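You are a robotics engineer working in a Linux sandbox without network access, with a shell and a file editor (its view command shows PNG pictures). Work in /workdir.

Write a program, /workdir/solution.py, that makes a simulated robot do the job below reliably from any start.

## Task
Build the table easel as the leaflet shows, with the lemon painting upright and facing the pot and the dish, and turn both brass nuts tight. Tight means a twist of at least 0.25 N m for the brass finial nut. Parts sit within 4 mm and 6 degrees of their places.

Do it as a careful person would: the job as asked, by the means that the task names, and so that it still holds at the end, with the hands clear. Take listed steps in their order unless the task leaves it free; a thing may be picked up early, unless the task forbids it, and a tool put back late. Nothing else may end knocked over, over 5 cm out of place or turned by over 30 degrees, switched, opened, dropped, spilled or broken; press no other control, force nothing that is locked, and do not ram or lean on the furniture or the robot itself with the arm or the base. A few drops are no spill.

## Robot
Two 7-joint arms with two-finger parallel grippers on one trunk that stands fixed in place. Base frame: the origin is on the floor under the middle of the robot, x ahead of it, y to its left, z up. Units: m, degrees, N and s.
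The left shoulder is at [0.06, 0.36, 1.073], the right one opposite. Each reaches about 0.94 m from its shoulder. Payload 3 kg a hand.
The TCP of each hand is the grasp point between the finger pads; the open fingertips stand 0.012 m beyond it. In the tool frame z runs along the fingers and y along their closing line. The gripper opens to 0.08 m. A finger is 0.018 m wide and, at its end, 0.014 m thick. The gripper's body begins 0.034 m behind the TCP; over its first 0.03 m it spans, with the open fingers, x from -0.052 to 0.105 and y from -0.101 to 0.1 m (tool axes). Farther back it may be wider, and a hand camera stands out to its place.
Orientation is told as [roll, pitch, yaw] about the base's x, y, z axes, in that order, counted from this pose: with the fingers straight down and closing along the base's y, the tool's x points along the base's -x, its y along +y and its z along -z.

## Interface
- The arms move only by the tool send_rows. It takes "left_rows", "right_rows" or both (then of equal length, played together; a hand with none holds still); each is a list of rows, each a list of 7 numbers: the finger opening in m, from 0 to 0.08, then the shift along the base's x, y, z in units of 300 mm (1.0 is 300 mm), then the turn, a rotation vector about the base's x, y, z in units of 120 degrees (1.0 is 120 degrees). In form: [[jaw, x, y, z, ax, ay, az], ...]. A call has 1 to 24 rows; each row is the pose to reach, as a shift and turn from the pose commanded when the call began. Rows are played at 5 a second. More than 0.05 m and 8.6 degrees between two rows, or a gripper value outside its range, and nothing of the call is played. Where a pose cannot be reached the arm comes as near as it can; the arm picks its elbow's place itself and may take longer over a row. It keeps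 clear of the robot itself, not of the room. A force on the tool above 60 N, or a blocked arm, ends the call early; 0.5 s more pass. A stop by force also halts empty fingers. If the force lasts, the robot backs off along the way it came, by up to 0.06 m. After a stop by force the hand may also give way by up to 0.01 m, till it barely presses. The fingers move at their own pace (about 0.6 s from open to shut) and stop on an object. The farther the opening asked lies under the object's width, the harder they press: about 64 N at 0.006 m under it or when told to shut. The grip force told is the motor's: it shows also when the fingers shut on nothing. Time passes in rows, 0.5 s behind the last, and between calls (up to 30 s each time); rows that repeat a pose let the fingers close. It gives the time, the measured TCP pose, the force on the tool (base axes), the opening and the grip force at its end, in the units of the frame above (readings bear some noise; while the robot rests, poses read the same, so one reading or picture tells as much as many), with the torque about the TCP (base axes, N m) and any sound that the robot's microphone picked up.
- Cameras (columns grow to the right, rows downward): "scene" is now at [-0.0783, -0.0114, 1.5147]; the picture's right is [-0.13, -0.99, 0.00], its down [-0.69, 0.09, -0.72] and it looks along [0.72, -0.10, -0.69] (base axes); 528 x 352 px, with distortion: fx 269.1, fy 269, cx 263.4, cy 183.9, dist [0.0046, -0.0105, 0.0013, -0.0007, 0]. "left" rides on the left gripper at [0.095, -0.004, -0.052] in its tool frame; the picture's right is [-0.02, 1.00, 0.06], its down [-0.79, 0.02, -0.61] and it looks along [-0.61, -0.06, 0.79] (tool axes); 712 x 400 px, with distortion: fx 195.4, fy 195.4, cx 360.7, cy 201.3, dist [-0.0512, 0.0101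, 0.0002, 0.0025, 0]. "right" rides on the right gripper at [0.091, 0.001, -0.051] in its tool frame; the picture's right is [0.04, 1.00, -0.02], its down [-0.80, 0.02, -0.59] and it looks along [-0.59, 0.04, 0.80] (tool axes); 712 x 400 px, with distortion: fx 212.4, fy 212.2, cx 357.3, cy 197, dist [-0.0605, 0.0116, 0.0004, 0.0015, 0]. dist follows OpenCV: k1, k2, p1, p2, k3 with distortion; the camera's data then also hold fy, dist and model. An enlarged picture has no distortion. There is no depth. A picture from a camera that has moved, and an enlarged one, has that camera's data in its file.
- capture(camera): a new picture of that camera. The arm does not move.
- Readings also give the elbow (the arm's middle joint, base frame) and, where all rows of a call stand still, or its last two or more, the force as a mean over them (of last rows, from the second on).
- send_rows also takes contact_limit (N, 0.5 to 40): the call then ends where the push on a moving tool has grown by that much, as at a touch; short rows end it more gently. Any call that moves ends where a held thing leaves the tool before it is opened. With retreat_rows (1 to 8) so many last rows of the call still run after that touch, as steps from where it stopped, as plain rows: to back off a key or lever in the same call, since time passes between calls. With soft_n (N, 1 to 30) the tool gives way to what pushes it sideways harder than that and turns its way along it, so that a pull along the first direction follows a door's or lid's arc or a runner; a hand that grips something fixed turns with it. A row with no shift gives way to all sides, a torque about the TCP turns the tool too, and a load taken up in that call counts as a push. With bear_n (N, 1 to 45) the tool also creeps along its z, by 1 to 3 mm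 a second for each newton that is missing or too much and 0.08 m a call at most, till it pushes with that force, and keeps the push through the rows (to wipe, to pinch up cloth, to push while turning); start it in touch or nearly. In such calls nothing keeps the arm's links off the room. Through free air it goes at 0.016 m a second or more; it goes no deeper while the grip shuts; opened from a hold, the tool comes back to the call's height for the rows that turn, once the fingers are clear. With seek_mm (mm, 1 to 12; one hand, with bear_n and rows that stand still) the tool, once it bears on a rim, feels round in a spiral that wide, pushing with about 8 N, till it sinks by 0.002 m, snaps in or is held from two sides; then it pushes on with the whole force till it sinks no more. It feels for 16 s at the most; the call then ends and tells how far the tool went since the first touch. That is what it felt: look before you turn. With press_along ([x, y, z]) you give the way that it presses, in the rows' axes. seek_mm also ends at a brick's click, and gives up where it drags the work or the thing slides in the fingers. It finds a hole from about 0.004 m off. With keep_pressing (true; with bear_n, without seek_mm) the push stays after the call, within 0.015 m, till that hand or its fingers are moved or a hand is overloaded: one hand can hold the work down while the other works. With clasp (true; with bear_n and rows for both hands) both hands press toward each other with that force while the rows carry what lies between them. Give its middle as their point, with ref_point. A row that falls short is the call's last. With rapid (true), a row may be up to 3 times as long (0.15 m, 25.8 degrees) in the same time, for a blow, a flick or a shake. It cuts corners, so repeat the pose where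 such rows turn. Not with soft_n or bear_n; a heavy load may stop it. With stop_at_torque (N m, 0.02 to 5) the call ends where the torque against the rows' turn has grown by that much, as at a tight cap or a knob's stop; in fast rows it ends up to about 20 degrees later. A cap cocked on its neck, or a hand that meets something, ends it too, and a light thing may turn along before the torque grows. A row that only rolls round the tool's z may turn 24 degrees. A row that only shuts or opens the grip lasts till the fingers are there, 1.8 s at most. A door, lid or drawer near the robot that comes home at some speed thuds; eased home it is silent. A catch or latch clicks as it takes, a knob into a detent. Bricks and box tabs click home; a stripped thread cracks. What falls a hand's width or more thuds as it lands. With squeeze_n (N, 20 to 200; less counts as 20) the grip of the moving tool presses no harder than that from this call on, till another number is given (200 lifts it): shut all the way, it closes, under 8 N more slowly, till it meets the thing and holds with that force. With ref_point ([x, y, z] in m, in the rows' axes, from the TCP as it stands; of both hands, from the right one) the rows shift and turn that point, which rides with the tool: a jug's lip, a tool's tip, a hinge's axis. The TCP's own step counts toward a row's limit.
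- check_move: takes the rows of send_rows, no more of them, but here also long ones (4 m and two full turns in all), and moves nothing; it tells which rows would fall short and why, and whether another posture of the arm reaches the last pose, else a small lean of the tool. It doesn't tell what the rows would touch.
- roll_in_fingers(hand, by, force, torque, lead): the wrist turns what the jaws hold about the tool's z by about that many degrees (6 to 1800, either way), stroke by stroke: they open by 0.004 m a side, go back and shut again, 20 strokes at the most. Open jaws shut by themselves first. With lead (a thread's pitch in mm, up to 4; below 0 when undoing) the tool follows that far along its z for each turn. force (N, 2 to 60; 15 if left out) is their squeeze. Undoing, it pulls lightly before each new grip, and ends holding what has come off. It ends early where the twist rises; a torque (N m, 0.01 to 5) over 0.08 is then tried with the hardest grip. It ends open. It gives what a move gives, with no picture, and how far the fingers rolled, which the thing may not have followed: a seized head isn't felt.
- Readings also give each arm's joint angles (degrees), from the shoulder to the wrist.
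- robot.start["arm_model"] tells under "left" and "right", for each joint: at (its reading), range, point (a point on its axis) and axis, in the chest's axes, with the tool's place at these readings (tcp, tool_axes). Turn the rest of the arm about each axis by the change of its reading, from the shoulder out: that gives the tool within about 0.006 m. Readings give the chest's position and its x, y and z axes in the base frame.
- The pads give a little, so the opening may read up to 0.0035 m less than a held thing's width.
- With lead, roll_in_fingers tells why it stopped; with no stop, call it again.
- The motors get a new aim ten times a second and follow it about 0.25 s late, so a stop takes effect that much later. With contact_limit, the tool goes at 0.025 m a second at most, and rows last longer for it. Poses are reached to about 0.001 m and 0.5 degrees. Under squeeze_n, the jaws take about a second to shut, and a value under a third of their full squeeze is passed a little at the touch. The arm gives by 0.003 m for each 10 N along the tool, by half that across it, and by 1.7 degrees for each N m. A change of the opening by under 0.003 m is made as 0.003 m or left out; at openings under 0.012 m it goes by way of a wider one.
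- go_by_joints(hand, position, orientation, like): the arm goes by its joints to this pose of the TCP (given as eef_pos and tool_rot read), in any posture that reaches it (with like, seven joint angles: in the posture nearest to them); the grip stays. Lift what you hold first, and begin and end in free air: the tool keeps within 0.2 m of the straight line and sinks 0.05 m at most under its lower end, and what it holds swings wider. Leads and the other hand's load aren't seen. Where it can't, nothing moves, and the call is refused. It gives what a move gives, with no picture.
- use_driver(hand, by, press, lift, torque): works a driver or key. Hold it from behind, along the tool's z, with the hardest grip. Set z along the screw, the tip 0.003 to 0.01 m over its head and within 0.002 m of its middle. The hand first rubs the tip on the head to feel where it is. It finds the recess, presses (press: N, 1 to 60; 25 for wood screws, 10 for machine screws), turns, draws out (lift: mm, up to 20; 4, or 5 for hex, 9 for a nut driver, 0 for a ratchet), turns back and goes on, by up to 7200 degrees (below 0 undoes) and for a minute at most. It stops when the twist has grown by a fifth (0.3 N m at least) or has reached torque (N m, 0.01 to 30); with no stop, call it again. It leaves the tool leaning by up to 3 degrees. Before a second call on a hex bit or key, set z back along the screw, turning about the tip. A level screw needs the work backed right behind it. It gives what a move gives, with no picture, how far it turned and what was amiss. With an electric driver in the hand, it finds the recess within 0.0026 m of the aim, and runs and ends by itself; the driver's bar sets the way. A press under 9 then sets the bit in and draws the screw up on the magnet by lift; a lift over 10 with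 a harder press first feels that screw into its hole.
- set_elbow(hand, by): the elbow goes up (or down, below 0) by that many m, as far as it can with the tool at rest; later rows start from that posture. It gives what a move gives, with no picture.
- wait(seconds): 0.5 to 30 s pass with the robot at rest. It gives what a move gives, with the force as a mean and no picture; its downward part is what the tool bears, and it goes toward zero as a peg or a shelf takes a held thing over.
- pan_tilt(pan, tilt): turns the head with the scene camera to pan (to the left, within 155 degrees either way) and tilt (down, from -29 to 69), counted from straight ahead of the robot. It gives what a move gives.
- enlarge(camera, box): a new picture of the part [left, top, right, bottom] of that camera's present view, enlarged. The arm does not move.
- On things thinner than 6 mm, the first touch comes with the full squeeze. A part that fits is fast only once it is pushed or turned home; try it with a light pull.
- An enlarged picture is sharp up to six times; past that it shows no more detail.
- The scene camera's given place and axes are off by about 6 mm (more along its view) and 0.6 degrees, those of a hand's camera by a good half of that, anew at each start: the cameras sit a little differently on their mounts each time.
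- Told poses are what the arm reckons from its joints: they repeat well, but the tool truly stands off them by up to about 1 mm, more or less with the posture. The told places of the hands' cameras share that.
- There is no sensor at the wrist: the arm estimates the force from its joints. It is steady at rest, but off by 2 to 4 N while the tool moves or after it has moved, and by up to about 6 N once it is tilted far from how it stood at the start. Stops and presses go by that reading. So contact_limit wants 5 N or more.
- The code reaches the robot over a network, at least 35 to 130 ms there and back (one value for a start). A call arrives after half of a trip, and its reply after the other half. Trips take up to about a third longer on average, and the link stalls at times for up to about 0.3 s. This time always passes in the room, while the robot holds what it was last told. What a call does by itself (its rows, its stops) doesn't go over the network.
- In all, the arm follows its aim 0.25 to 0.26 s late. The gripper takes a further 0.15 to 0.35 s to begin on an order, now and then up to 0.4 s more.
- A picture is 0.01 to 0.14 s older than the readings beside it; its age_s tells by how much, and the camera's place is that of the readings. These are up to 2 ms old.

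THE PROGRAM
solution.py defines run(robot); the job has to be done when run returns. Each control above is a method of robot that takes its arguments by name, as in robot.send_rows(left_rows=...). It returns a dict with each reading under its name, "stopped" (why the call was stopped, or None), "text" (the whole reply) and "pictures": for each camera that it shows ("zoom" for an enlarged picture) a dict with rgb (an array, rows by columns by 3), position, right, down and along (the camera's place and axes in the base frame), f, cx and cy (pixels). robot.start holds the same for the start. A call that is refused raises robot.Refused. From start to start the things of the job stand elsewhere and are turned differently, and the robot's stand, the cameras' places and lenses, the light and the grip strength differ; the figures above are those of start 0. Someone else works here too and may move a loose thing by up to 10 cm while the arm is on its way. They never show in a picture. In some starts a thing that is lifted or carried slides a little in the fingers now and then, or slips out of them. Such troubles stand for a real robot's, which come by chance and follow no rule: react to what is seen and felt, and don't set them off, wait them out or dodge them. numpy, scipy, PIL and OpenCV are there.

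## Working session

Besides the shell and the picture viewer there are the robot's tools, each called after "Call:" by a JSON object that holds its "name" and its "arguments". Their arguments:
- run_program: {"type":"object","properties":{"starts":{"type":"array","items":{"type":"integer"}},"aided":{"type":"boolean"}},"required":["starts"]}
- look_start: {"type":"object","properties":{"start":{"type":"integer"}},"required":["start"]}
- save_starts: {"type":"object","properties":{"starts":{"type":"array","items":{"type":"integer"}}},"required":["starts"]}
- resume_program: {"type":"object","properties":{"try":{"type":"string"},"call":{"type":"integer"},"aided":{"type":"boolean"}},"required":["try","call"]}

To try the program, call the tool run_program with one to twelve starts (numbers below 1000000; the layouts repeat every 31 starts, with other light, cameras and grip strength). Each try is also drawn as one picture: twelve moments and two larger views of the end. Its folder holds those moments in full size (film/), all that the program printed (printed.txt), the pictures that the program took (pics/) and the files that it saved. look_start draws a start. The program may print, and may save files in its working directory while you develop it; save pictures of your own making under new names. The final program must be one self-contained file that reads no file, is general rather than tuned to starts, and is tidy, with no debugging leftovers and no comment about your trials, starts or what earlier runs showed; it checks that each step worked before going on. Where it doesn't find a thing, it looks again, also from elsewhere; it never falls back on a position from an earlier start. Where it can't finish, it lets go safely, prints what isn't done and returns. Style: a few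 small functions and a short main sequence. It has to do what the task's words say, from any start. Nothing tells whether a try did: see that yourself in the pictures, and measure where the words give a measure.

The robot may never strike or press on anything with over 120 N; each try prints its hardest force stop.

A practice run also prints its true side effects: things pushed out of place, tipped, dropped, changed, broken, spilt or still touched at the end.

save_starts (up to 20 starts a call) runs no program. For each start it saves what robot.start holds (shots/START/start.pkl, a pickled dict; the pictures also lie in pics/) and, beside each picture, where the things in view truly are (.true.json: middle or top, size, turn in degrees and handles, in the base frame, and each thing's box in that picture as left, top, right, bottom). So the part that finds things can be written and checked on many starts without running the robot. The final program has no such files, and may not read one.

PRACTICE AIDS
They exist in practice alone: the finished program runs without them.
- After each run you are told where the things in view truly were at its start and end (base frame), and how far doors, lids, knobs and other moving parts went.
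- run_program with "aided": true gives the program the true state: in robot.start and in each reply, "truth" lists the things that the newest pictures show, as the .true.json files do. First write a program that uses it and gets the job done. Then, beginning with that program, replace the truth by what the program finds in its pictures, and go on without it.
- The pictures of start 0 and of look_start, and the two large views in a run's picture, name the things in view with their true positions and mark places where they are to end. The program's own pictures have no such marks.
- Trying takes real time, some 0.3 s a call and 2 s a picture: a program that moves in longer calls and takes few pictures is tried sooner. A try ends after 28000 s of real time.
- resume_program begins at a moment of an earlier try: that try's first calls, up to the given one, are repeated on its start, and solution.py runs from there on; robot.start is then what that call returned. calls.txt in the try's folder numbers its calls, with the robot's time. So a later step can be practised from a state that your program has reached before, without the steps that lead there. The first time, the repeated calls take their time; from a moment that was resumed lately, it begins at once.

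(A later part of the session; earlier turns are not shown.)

```bash
cd /workdir && wc -l src/* && cat src/j_joint.py
```

```text
   87 src/a_geom.py
   72 src/b_shape.py
   56 src/c_parts.py
  251 src/d_fit.py
   87 src/e_find.py
  208 src/f_hand.py
  109 src/g_plan.py
  216 src/h_bench.py
  217 src/i_handle.py
  366 src/j_joint.py
   58 src/k_main.py
 1727 total
# ---------------------------------------------------------------- joining parts

ENDS = [(-SPAN, 0, 0), (SPAN, 0, 0)]
# For each kind: its mate, its place on the mate as it enters, its way in and how deep (mm),
# where it waits before that, and the spots on it that the cameras watch.
JOINTS = {
    'upright': ('base', (SPAN, ROW, 0), -Z, 21, (0, 0, 20), [(0, 0, 0), (0, 0, 130)]),
    'brace': ('base', (SPAN, SLOT, 10), -Z, 10, (0, 7, 15), [(0, 0, 0)]),
    'peg': ('upright', (0, -34.5, PEG_LEVEL + 0.3), Y, 26.5, (0, -12, -14), [(0, 26, 0)]),
    'ledge': ('upright', (0, 0, POST), -Z, 118, (0, -55, 32), ENDS),
    'painting': ('ledge', (0, 0, 16), -Z, 11, (0, 0, 135), [(-50, 0, 0), (50, 0, 0)]),
    'clamp': ('upright', (0, 0, POST), -Z, 30, (0, -45, 32), ENDS),
    'rail': ('upright', (0, 0, 218), -Z, 23, (0, -38, 10), ENDS),
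    'nut': ('upright', (0, 0, 218), -Z, 10, (0, 0, 12), [(0, 0, 0)]),
    'dish': ('base', (*RECESS['dish'], 0), -Z, 5, (0, 0, 15), [(0, 0, 0)]),
    'pot': ('base', (*RECESS['pot'], 0), -Z, 5, (0, 0, 20), [(0, 0, 10)]),
}
FIRST_GO = {'peg': 11, 'ledge': 30, 'nut': 4}    # how deep the hand that brings these takes them
TIGHT, AMPLE = 0.25, 0.5                         # a nut's twist (N m): the least accepted, and the aim
BRINK = -2.5                                     # the depth at which a part is lined up
DITHER = np.array([(0, 0), (0, 0.6), (0, -0.6), (0, 0), (0.6, 0), (-0.6, 0), (0.7, 0.7), (-0.7, -0.7), (0.7, -0.7), (-0.7, 0.7)])


class Joint:
    """The place of one part on the easel, reckoned from the parts that take it."""

    def __init__(self, bench, kind, side):
        mate, place, self.way, self.depth, self.wait, self.spots = JOINTS[kind]
        self.kind, self.scale, self.first_go = kind, bench.scale, FIRST_GO.get(kind, self.depth)
        self.side, self.place = side, np.multiply(place, [side or 1, 1, 1])
        only = {'peg': side < 0, 'ledge': 0, 'nut': side > 0}
        self.hands = [bench.hands[only[kind]]] if kind in only else bench.hands
        self.mates = [bench.the('base')] if mate == 'base' else [
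            body for (its_kind, its_side), body in sorted(bench.fitted.items()) if its_kind == mate and side in (0, its_side)]

    def pose(self, depth=0.0, offset=(0, 0, 0)):
        points = [mate.point(*self.place) for mate in self.mates]
        along = points[1] - points[0] if len(points) > 1 else self.mates[0].pose[:3, 0]
        mouth = upright_at(np.mean(points, 0), np.degrees(np.arctan2(along[1], along[0])))
        return mouth @ shift(*(self.way * depth + offset) * self.scale)

    def along(self, depth):
        return self.pose(depth) @ inv(self.pose())

    def depth_of(self, part):
        return at(inv(self.pose()) @ part.pose) @ self.way / self.scale

    def site(self, obstacles):
        inside = self.pose(self.first_go)
        return Site(inside, obstacles, way=self.pose(0, self.wait) @ inv(inside))

    def suits(self, grip):
        """A nut is held from straight above, and the ledge so that its right end stays free."""
        if self.kind == 'ledge':
            return grip[0, 0] < 0 and at(grip, -0.08 * Z)[0] < 0.005
        return self.kind != 'nut' or grip[2, 2] < -0.999


def free_seat(bench, joint, holder):
    """Where something would be in the hand's way at a part's place, slide the easel away from it."""
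    others = [body for body in bench.loose() if body.kind != joint.kind]
    fixed = [bench.the('table'), *bench.easel()]
    seats = joint.site(fixed + others), joint.site(fixed)
    now, at_best = map(holder, seats, seats)
    if at_best:
        pushing = room_for(at_best.hand, pusher(joint, joint.depth), 0) if joint.kind == 'peg' else []
        if not now or not clear(pushing, others, 0.003):
            riders = pushing + room_for(at_best.hand, at_best.pose @ at_best.grip, 0.04, seats[0].way)
            slide_base(bench, bench.the('base').pose, riders=riders, spared=others)


def fetch(bench, joint):
    """Lift a part in a grip in which it can be set in; where there is none, stand it elsewhere first."""
    parts = sorted((body for body in bench.loose() if body.kind == joint.kind), key=lambda body: body.point()[0])
    parts = [part for part in parts if np.linalg.norm(part.point() - at(joint.pose(joint.depth))) < 0.03] or parts
    if not parts:
        raise Trouble(f'no {joint.kind} is to be seen')
    if joint.kind == 'upright' and not all(easy_hold(bench, part, bench.besides(*parts, *bench.easel()), 47) for part in parts):
        pull_rack(bench)
    hands, grips = joint.hands, grips_of(parts[0], joint.suits)
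    free_seat(bench, joint, partial(best_hold, hands, parts[0], grips))
    parts = [part for part in parts if easy_hold(bench, part, bench.besides(part))] or parts[:1]
    if not easy_hold(bench, parts[0], bench.besides(parts[0])):
        make_room(bench, parts[0])
    hold_at = {part: partial(best_hold, hands, part, grips, joint.site(bench.besides(part))) for part in parts}
    for _ in range(2):
        for part in parts:
            hold = hold_at[part](site_of(bench, part))
            if hold:
                lift(bench, part, hold)
                return hold.hand
        if not any(put_aside(bench, part, at(joint.pose()), next_hold=hold_at[part]) for part in parts):
            break
    raise Trouble(f'no grip on the {joint.kind} serves')


def post_observer(bench, hand, joint, deepest):
    """Bring the free hand's camera to where it sees the joint from another side than the working hand's."""
    free, mouth = hand.other, joint.pose(min(deepest, max(joint.depth_of(hand.part), 0)))
    spots = at(mouth, np.multiply(joint.spots, joint.scale))
    probes = np.vstack([spots + 0.012 * axis for axis in (X, -X, Y, -Y, Z)])
    arm = [body for tool in (hand.pose, mouth @ hand.grip, joint.pose(deepest) @ hand.grip, mouth @ hand.grip @ BACK)
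           for body in hand.bodies(tool)]
    blinds = arm[4:8] + bench.besides(hand.part, bench.the('base'), *joint.mates)
    own = unit(hand.pose[:3, 1] * [1, 1, 0])
    options = []
    for heading, pitch, distance in itertools.product(range(-150, 151, 15), (22, 32, 45), (0.26, 0.32, 0.39)):
        towards = turn(Z * heading)
        eye = spots.mean(0) - at(towards @ turn(Y * pitch), X * distance)
        hidden = np.any([body.hides(eye, probes, 0) for body in blinds], axis=0).mean()
        for lean in (10, 25):
            pose = tool_pose(eye, heading, at(towards, -Y * lean)) @ shift(*-at(free.camera.offset))
            cost = 5 * hidden - 2 * (towards[:3, 0] @ own) ** 2 + 4 * distance + pitch / 60 + 0.4 * free.strain(pose)
            options.append((cost, pose))
    for cost, pose in sorted(options, key=lambda option: option[0]):
        bodies = free.bodies(pose, 0.08)
        if (np.isfinite(cost) and free.wrist(pose)[0][0] > 0.2 and clear(bodies, arm, 0.05)
                and clear(bodies, bench.things, 0.025) and bench.way(free, pose)):
            free.jaw = 0.08
            return bench.travel(free, pose)
    return bench.travel(free, free.home)


def square_up(bench, but=None):
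    """Put the model of the base on the table, and those of the fitted parts in their places on it."""
    base = bench.the('base')
    base.pose = upright_at([*base.point()[:2], bench.on_table('base').point()[2]], yaw_of(base.pose))
    for step, part in bench.fitted.items():
        if part is not but:
            joint = Joint(bench, *step)
            part.ride_on(base)
            part.pose = joint.pose(joint.depth)


def sight(bench, part, joint, lean=0.02):
    """Measure a part and the easel from both hands; the parts that take it may lean by about this much."""
    base, spots = bench.the('base'), np.multiply(joint.spots, joint.scale)
    square_up(bench, part)
    ends = np.stack([at(part.pose, spots), at(joint.pose(max(joint.depth_of(part), 0)), spots)], 1)
    views = [bench.look(hand.camera, both, 0.04) for hand in bench.hands for both in ends]
    measure(bench, [part, base.doubt([2, 2, 0.6], [0, 0, 0.5])], views)
    if base not in joint.mates:
        measure(bench, [mate.doubt(0.1, [lean, lean, 0.1]) for mate in joint.mates], views, 0)
    return views


def line_up(hand, joint, offset):
    """Bring the held part right before its place, allowing for what the arm falls short by."""
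    target, tips = joint.pose(BRINK, offset), np.multiply(joint.spots, [1, 1, 0]) * joint.scale
    misses = [np.zeros(6)]
    for _ in range(5):
        goal = moved(target @ hand.grip, np.mean(misses, 0))
        run_up = joint.along(BRINK) @ goal
        hand.follow(between(hand.aim, run_up, 8, 3) + between(run_up, goal, 2, 2))
        misses.append(step_to(hand.pose, goal))
        across = np.cross(at(target, tips) - at(hand.part.pose, tips), target[:3, :3] @ joint.way)
        if np.linalg.norm(across, axis=1).max() < 0.4 * MM:
            return


def advance(hand, joint, depth, newtons):
    """Take the part along its way to this depth, or till it bears; tell how deep it is."""
    hand.feel(joint.along(depth - joint.depth_of(hand.part)) @ hand.aim, newtons)
    if apart(hand.aim, hand.pose, 2, 1) > 1:
        hand.play([hand.pose] * 2)
    return joint.depth_of(hand.part)


def lend_hand(bench, hand, part, grips, poses):
    """The free hand takes hold of a part of the easel, as far as it can be from the working hand in these poses."""
    free, arm = hand.other, [body for pose in poses for body in hand.bodies(pose)]
    site = Site(part.pose, bench.besides(part), way=np.eye(4))

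    def cost(grip):
        tool = part.pose @ grip
        if not site.allows(free, tool, width_of(part, grip), 6 * MM):
            return np.inf
        gap = min(min(a.clearance(b), b.clearance(a)) for a in free.bodies(tool, 0.07) for b in arm)
        return free.strain(tool) - 200 * min(gap, 0.035)

    grip = min(grips, key=cost)
    if not cost(grip) < 3:
        raise Trouble(f'the {free.name} hand cannot hold the {part.kind}')
    free.jaw = widest_jaw(bench, free, part.pose @ grip, part)
    bench.travel(free, part.pose @ grip @ BACK)
    close_in(free, part, grip)
    part.ride_on(None)
    return free


def hold_down(bench, hand, joint):
    """The free hand presses the upright that is to take a peg down on to the table."""
    upright = joint.mates[0]
    poses = [pusher(joint, joint.depth)] + ([joint.pose(joint.first_go) @ hand.grip] if hand.part else [])
    free = lend_hand(bench, hand, upright, grips_of(upright)[0], poses)
    free.play([free.aim] * 5, bear_n=40, keep_pressing=True, press_along=[0, 0, -1])


def aim(bench, hand, joint):
    """Measure the held part where it leaves the view of its place free, and bring it before that place."""
    beside = np.minimum(joint.wait, 38)
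    for offset in (beside * abs(joint.way), beside)[int(joint.depth_of(hand.part) < -8):]:
        hand.move(joint.pose(0, offset) @ hand.grip)
    sight(bench, held(hand, 0.6), joint)
    if joint.kind == 'peg':
        if not hand.other.part:
            hold_down(bench, hand, joint)
        sight(bench, held(hand, 0.05), joint, 0.4)
    hand.move(joint.pose(beside @ joint.way) @ hand.grip)


def try_in(hand, joint, count):
    """Try the part in its opening, and tell how deep it gets; a peg feels round for its hole."""
    if joint.kind != 'peg':
        return advance(hand, joint, joint.first_go + 6 * (joint.kind != 'ledge'), 7 + count / 2)
    hand.play([hand.aim] * 3, bear_n=8, seek_mm=3, press_along=joint.pose()[:3, 1].tolist())
    depth = joint.depth_of(hand.part)
    if depth < 3 or apart(hand.part.pose, joint.pose(depth), 2.7, 10) > 1:
        return 0
    return advance(hand, joint, max(joint.first_go + 8, depth), 22)


def draw_back(hand, joint):
    hand.move(joint.along(2 * BRINK - joint.depth_of(hand.part)) @ hand.aim, 4)


def entry_depth(hand, joint):
    """The depth that shows that a part has entered; a nut is first touched on its stud's end beside its hole."""
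    if joint.kind != 'nut':
        return 0.8 * joint.first_go - 1.5
    line_up(hand, joint, 5 * Y)
    on_top = try_in(hand, joint, 0)
    draw_back(hand, joint)
    return on_top + 1.4


def set_in(bench, hand, joint):
    """Bring the held part to its place and slide it in, trying round about if it meets the rim."""
    part = hand.part
    bench.travel(hand, joint.pose(0, joint.wait) @ hand.grip)
    post_observer(bench, hand, joint, joint.first_go)
    measure(bench, [held(hand)], [bench.look(each.camera, part.corners(), 0.025) for each in bench.hands])
    for count, offset in enumerate(DITHER @ np.array([X, np.cross(X, joint.way)])):
        if count % 3 == 0 or joint.kind == 'peg':
            aim(bench, hand, joint)
            enough = entry_depth(hand, joint)
        line_up(hand, joint, offset)
        if try_in(hand, joint, count) > enough:
            return
        draw_back(hand, joint)
    hand.move(joint.pose(joint.way @ joint.wait) @ hand.grip, 8)
    raise Trouble(f'the {joint.kind} does not go in')


def pusher(joint, depth):
    """The pose in which the shut fingertips touch the end of a peg that is this deep in its hole."""
    return joint.pose(depth - 22) @ turn(Z * 90) @ turn(Y * -35) @ DOWN @ shift(0.008, 0, -0.01)


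def push_home(bench, joint, peg):
    """Let go of a peg that has entered its hole, and push it in with the shut fingertips; harder if it has stuck."""
    hand, start = joint.hands[0], pusher(joint, 0)
    newtons = 30 if hand.part is peg else 40
    if hand.part is peg:
        let_go(bench, hand)
    else:
        bench.travel(hand, start @ BACK)
        hold_down(bench, hand, joint)
    hand.open(0)
    hand.move(start @ BACK)
    hand.move(start, 8)
    hand.feel(pusher(joint, joint.depth + 0.75 * newtons), newtons)
    hand.move(start, 4)
    hand.move(start @ BACK)


def take_end(bench, hand, beam):
    """The free hand takes a beam by the end on its side, outside the uprights."""
    end = shift(*np.array([hand.side * (beam.shape.corners[:, 0].max() - 6), 0, 13]) * beam.scale)
    grips = [end @ turn(Z * 90 * (1 + hand.side)) @ turn(Y * -lean) @ DOWN for lean in (48, 52)]
    return lend_hand(bench, hand, beam, grips, [hand.pose])


def hand_down(bench, joint, ledge):
    """The free hand takes the ledge over and lowers it on to the pegs."""
    hand = joint.hands[0]
    free = take_end(bench, hand, ledge)
    if hand.part:
        let_go(bench, hand)
    ledge.ride_on(free)
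    bench.travel(hand, hand.home)
    for newtons in (7, 12):
        if advance(free, joint, joint.depth + 6, newtons) > joint.depth - 3:
            break


def tighten(hand, nut, heading):
    """Grip a seated nut at this heading and turn it till the twist is ample or the pads slip; tell the twist."""
    hand.open(0.034)
    hand.follow(stretch(coordinates(hand, hand.aim), np.r_[at(hand.aim), heading, 0, 0, 0], 5))
    slack = np.mean([hand.rest()[2] for _ in range(12)])
    hand.shut_on(nut, width_of(nut, DOWN))
    twists = [0, 0, 0]
    while len(twists) < 24 and np.mean(twists[-3:]) < AMPLE:
        hand.follow([hand.aim @ turn(Z * 5)])
        twists.append(hand.torque[2] - slack)
    hand.follow([hand.pose] * 2)
    return np.mean(twists[-3:] if len(twists) < 24 else twists[-14:])


def screw_tight(bench, joint, nut):
    """Run a nut down its stud and tighten it, while the free hand keeps the easel from turning."""
    hand = joint.hands[0]
    if not hand.part:
        site = Site(nut.pose, bench.besides(nut, *joint.mates))
        hold = best_hold([hand], nut, grips_of(nut, joint.suits), site, site)
        if not hold:
            raise Trouble('no hand can take the nut on its stud')
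        take(bench, hand, nut, hold.grip)
    heading = coordinates(hand, hand.aim)[3]
    take_end(bench, hand, bench.fitted['clamp', 0])
    for _ in range(4):
        if hand.note(hand.robot.roll_in_fingers(hand=hand.name, by=1800, force=15, lead=1.0)):
            break
    twists = [tighten(hand, nut, heading)]
    while twists[-1] < AMPLE and len(twists) < 3:
        twists.append(tighten(hand, nut, heading))
    if max(twists) < TIGHT:
        raise Trouble('a nut does not get tight')


FINISHES = {'peg': push_home, 'ledge': hand_down, 'nut': screw_tight}


def shows_up(bench, part, joint, play=0):
    """Whether the cameras show the part about its place, or up to so many mm short of it."""
    part.ride_on(None)
    part.pose = joint.pose(joint.depth - play / 2)
    with suppress(Trouble):
        views = sight(bench, part.doubt(1.5 + abs(joint.way) * play / 3, 0.7), joint)
        return (max(agreement(part, [view], bench.things) for view in views) > SEEN
                and apart(part.pose, joint.pose(joint.depth_of(part)), 3 + bool(play), 5) < 1)
    return False


def fit(bench, kind, side):
    """Fetch a part, join it to the easel, and see that it sits in its place; after a mishap, go on from there."""
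    joint, part = Joint(bench, kind, side), bench.fitted.get((kind, side))
    begun = part and shows_up(bench, part, joint, joint.depth - joint.first_go + 3)
    if part and not begun:
        bench.lose(part)
        review(bench)
    if not begun:
        hand = fetch(bench, joint)
        set_in(bench, hand, joint)
        part = bench.fitted[kind, side] = hand.part
    if kind in FINISHES:
        FINISHES[kind](bench, joint, part)
    for hand in bench.hands:
        if hand.part:
            let_go(bench, hand)
    if not (shows_up(bench, part, joint) and -2.5 < joint.depth_of(part) - joint.depth < 5):
        if begun and kind not in FINISHES:
            del bench.fitted[kind, side]
        raise Trouble(f'the {kind} does not sit in its place')
    square_up(bench)
```

```bash
cd /workdir && cat src/k_main.py && cat dev/mk.py && cat dev/hook.py
```

```text
# ---------------------------------------------------------------- the job

FRAME = [('upright', -1), ('upright', 1), ('brace', -1), ('brace', 1)]
MOUNT = [('peg', -1), ('peg', 1), ('ledge', 0), ('painting', 0), ('clamp', 0), ('rail', 0), ('nut', -1), ('nut', 1)]
WARE = [('dish', 0), ('pot', 0)]
TRIES = 4
TURNED = upright_at([0.62, -0.04, 0.765], -135)    # the base with its back in reach of the right hand
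FACING = upright_at([0.64, -0.02, 0.765], -103)    # the base facing the robot, in reach of both hands


def brace_strain(hand, stance):
    """How hard it is for the hand to lean in from behind the base, as the braces need it."""
    behind = turn(Z * 270) @ turn(Y * -25) @ DOWN @ BACK
    return max(hand.strain(stance @ shift(side * SPAN * MM, 0.075, 0.02) @ behind) for side in (-1, 1))


def free_hands(bench):
    """After a mishap: let go of the easel, draw back, and stand what is carried on the table."""
    for hand in bench.hands:
        if hand.part and hand.part not in bench.easel() and hand.width < EMPTY:
            bench.lose(hand.part)
            hand.open(0)
        if (not hand.part or hand.part in bench.easel()) and not clear(hand.bodies(), bench.things, 0.01):
            let_go(bench, hand)
    square_up(bench)
    for hand in bench.hands:
        if hand.part:
            park(bench, hand)


def attempt(bench, step, *details):
    """Do a step; where it fails, clear the hands, look over the table and try again."""
    for count in range(TRIES):
        try:
            if count:
                free_hands(bench)
            if step is not survey:
                review(bench)
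            return step(bench, *details)
        except Trouble as trouble:
            reason = trouble
    raise reason


def run(robot):
    bench, to_do = Bench(robot), FRAME + MOUNT + WARE
    try:
        attempt(bench, survey)
        stances = (TURNED, partial(brace_strain, bench.hands[1])), (FACING,), (bench.the('base').pose,)
        for stance, steps in zip(stances, (FRAME, MOUNT, WARE)):
            attempt(bench, slide_base, *stance)
            for step in steps:
                attempt(bench, fit, *step)
                to_do.remove(step)
    except Trouble as trouble:
        print(f'Stopped: {trouble}. Not done:', ', '.join(kind for kind, _ in to_do))
    with suppress(Trouble):
        attempt(bench, free_hands)
# mk.py stop [halt] [run:k ...] [extra.py] : build solution.py with the harness
import sys,glob,pickle,base64,zlib
s=''.join(open(f).read().rstrip('\n')+'\n\n\n' for f in sorted(glob.glob('/workdir/src/[a-z]_*.py')))
a=sys.argv[1:]
if a[:1]==['final']: s=s.rstrip('\n')+'\n'
else:
    s+=open('/workdir/dev/hook.py').read()+f'STOP={a[0]}\nHALT={"halt" in a}\n'; R=[]
    for x in a[1:]:
        if ':' in x:
            r,k=x.split(':'); k=int(k); L=lambda k:pickle.load(open(f'/workdir/runs/{r}/state{k:02d}.pkl','rb'))
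            t=[float(l.split()[1]) for l in open(f'/workdir/runs/{r}/log.txt') if f'== {k} ' in l][0]
            R.append((t,k,L(2),L(k))); print(r,'call',L(k)['n'],'t',t)
        if x.endswith('.py'): s+=open(x).read()
    if R: s+=f'RESUME={base64.b64encode(zlib.compress(pickle.dumps(R)))!r}\n'
compile(s,'s','exec'); open('/workdir/solution.py','w').write(s)
# ---- dev harness
import pickle,time,sys,base64,traceback,zlib
np.set_printoptions(precision=1,suppress=True,linewidth=200)
LOG=open('log.txt','w',buffering=1)
ARM=open('arm.pkl','wb')
class S: tag=0; elb=0; n=0; t=0; last={}; truth={}; k=0; pic=0; bench=None; t0=time.time()
def log(*a): print(f'{S.n:4d} {S.t:5.0f}',*a,file=LOG)
NAME={'base':'easel base','upright':'easel upright','brace':'easel brace','peg':'ledge peg','ledge':'easel ledge','painting':'lemon painting','clamp':'dark clamp bar','rail':'easel head rail','pot':'blue water pot','dish':'white paint dish','nut':'brass finial nut'}
K6=np.array([1e3,1e3,1e3,1,1,1])
def extra(o): return [l for l in o['text'].split('\n') if l.strip() and not l.startswith(('left_','right_','time','chest','head','stops so','left joints','right joints','taken','hardest press'))and 'as much as was asked' not in l and 'times; it has' not in l]
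class Proxy:
    def __init__(s,r): s.r=r; s.start=r.start; s.Refused=r.Refused
    def __getattr__(s,n):
        f=getattr(s.r,n)
        def g(**k):
            try: o=f(**k)
            except s.Refused as e: log('!! REFUSED',n,str(e)[:200]); raise
            S.n+=1; S.t=o.get('time',S.t); S.last={**s.r.start,**S.last,**o}
            N={}; S.elb=max(S.elb,S.last['left_elbow'][1])
            if n in('send_rows','go_by_joints'): pickle.dump((S.n,{k:v for k,v in o.items() if k.startswith(('left','right'))}),ARM); ARM.flush()
            for t in o.get('truth') or []: N.setdefault(t['name'],[]).append(t)
            if n in('enlarge','capture'): S.truth.update(N)
            if n not in('enlarge','capture','pan_tilt') and extra(o): log('   >',n,' | '.join(extra(o))[:400].replace('; the commanded pose is now the measured one',''))
            return o
        return g
def draw(view,bodies,others=()):
    im=np.clip(view.rgb[:,:,::-1],0,255).astype(np.uint8).copy()
    for j,b in enumerate(bodies):
        for p in b.outline(view,[*bodies,*others])[1]: cv2.circle(im,tuple(np.rint(p*8).astype(int)),6,[(0,255,0),(255,0,255),(255,255,0),(0,0,255)][j%4],-1,cv2.LINE_AA,3)
    return im if view.camera.name=='scene' else im[::-1,::-1]
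def vs_truth(b):
    T=S.truth.get(NAME.get(b.kind))
    if not T: return ''
    t=min(T,key=lambda t:np.linalg.norm(b.middle()-t['centre'])); return f"T{(b.middle()-t['centre'])*1e3}t{t.get('tilt')}"
def state(B):
    T=B.things
    return dict(things=[(b.kind,b.pose,b.scale,T.index(b.carrier) if b.carrier in T else None) for b in T],fitted={k:T.index(b) for k,b in B.fitted.items()},missing=list(B.missing),level=B.level,scale=B.scale,mounts=[c.mount for c in (B.head,B.hands[0].camera,B.hands[1].camera)],n=S.n)
def restore(B,s):
    B.things=[Body(k,p,sc) for k,p,sc,_ in s['things']]
    for b,t in zip(B.things,s['things']):
        if t[3] is not None: b.ride_on(B.things[t[3]])
    B.fitted={k:B.things[i] for k,i in s['fitted'].items()}; B.missing=s['missing']; B.level=s['level']; B.scale=s['scale']
    for c,m in zip((B.head,B.hands[0].camera,B.hands[1].camera),s['mounts']): c.mount=m
def wrapf(name,owner=None):
    def deco(w):
        f=getattr(owner,name) if owner else globals()[name]
        g=lambda *a,**k:w(f,*a,**k); g.__name__=name
        setattr(owner,name,g) if owner else globals().__setitem__(name,g)
    return deco
@wrapf('zoom',Camera)
def _(f,*a):
    v=f(*a); v.n=S.n; S.pic+=1; return v
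@wrapf('measure')
def _(f,B,bodies,views,*a,**k):
    before=[b.pose for b in bodies]
    tag=f'm{S.n:04d}'+'b'*(S.tag==S.n); S.tag=S.n
    pickle.dump(dict(riders=[b.carrier is B.things[0] for b in B.things if b not in bodies],truth=S.truth,hands=[h.pose for h in B.hands],things=[(b.kind,b.pose,b.scale) for b in B.things if b not in bodies],bodies=[(b.kind,b.pose,b.scale,b.pivot,b.spread) for b in bodies],views=[(v.n,v.camera.name,v.camera.mount,[(b.kind,b.pose) for b in v.blinds]) for v in views]),open(tag+'.pkl','wb'))
    try: return f(B,bodies,views,*a,**k)
    finally:
        log('  meas',*[f'| {b.kind[:3]} {step_to(p,b.pose)*K6} a'+','.join(f'{agreement(b,[v],B.things)*100:.0f}' for v in views)+vs_truth(b) for b,p in zip(bodies,before)])
        ims=[cv2.resize(draw(v,bodies,B.things),(712,400)) for v in views]; ims+=[ims[0]*0]*(len(ims)%2)*(len(ims)>1)
        cv2.imwrite(tag+'.jpg',np.vstack([np.hstack(ims[i:i+2]) for i in range(0,len(ims),2)]),[1,85])
@wrapf('feel',Hand)
def _(f,h,goal,*a,**k):
    r=f(h,goal,*a,**k); log('  feel',h.name,r,'short',step_to(h.pose,goal)[:3]*1e3,'F',h.force); return r
@wrapf('shut_on',Hand)
def _(f,h,part,w):
    try: return f(h,part,w)
    finally: log(' grip',h.name,part.kind,f'{h.width*1e3:.1f}/{w*1e3:.1f}',part.local(at(h.pose)),coordinates(h,h.pose)[3:],S.last[h.name+'_grasp_force'])
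@wrapf('advance')
def _(f,h,j,d,*a):
    e=step_to(np.eye(4),inv(j.pose())@h.part.pose)*K6; r=f(h,j,d,*a); log(' advance',j.kind,'from',e,'to',d,f'got {r:.1f}'); return r
@wrapf('line_up')
def _(f,h,j,o):
    E=[]; fo=h.follow
    def follow(*a,**k): fo(*a,**k); E.append((step_to(np.eye(4),inv(j.pose(BRINK,o))@h.part.pose)*K6)[[0,2 if j.kind=='peg' else 1,5]])
    h.follow=follow
    try: f(h,j,o)
    finally: del h.follow; log('  line',*E)
@wrapf('tighten')
def _(f,h,n,y):
    r=f(h,n,y); h.camera.zoom(at(h.pose),.03,()); T=S.truth.get(NAME['nut']); t=T and min(T,key=lambda t:np.linalg.norm(at(h.pose)-t['centre']))
    log(' TIGHT',round(r,2),round(y-coordinates(h,h.pose)[3]),t and t['yaw']); return r
@wrapf('seat_camera',Hand)
def _(f,h): f(h); log(' seat',h.name,step_to(np.eye(4),h.camera.mount)*K6)
@wrapf('review')
def _(f,B):
    n=S.pic; old=list(B.things); f(B)
    if S.pic-n>6: log(' review took',S.pic-n,'new',[(b.kind,b.point()*1e3,round(tilt_of(b.pose))) for b in B.things if b not in old],'missing',B.missing)
for _n in ('put_aside','make_room','pull_rack','free_hands','park'):
    @wrapf(_n)
    def _(f,B,*a,**k): log(' '+f.__name__,*[getattr(x,'kind','') for x in a[:1]]); return f(B,*a,**k)
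RESUME=None
@wrapf('attempt')
def _(f,B,step,*a):
    S.k+=1; S.bench=B
    if RESUME:
        _,k,s1,sk=min(pickle.loads(zlib.decompress(base64.b64decode(RESUME))),key=lambda r:abs(r[0]-B.hands[0].robot.start['time']))
        if S.k==1: restore(B,s1); pickle.dump(s1,open('state02.pkl','wb')); S.n+=sk['n']
        if S.k<k: return
        if S.k==k: restore(B,sk)
    if S.k>STOP: raise SystemExit
    pickle.dump(state(B),open(f'state{S.k:02d}.pkl','wb'))
    log(f'== {S.k}',step.__name__,*[x for x in a if isinstance(x,(str,int))],f'real {time.time()-S.t0:.0f} cpu {time.process_time():.0f}')
    r=f(B,step,*a)
    if step.__name__=='survey': log(' scale',B.scale*1e3,'level',B.level,B.missing,*[f'{b.kind[:3]}{vs_truth(b)}' for b in B.things])
    return r
HALT=False
def _init(s,m):
    Exception.__init__(s,m); log('!! TROUBLE',m,[f.name for f in traceback.extract_stack() if f.name not in('_','<lambda>','_init','trouble')][-4:])
    if HALT and 'should be' not in m: raise SystemExit
@wrapf('sight')
def _(f,B,part,j,*a):
    r=f(B,part,j,*a)
    if not part.carrier: log(' SITS',part.kind,step_to(np.eye(4),inv(j.pose(j.depth))@part.pose)*K6)
    return r
Trouble.__init__=_init
STOP=99
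@wrapf('run')
def _(f,robot):
    try: f(Proxy(robot))
    except SystemExit: pass
    except Exception: log('!! CRASH',traceback.format_exc())
    log('END',f'elb {S.elb} real {time.time()-S.t0:.0f} cpu {time.process_time():.0f}')
```

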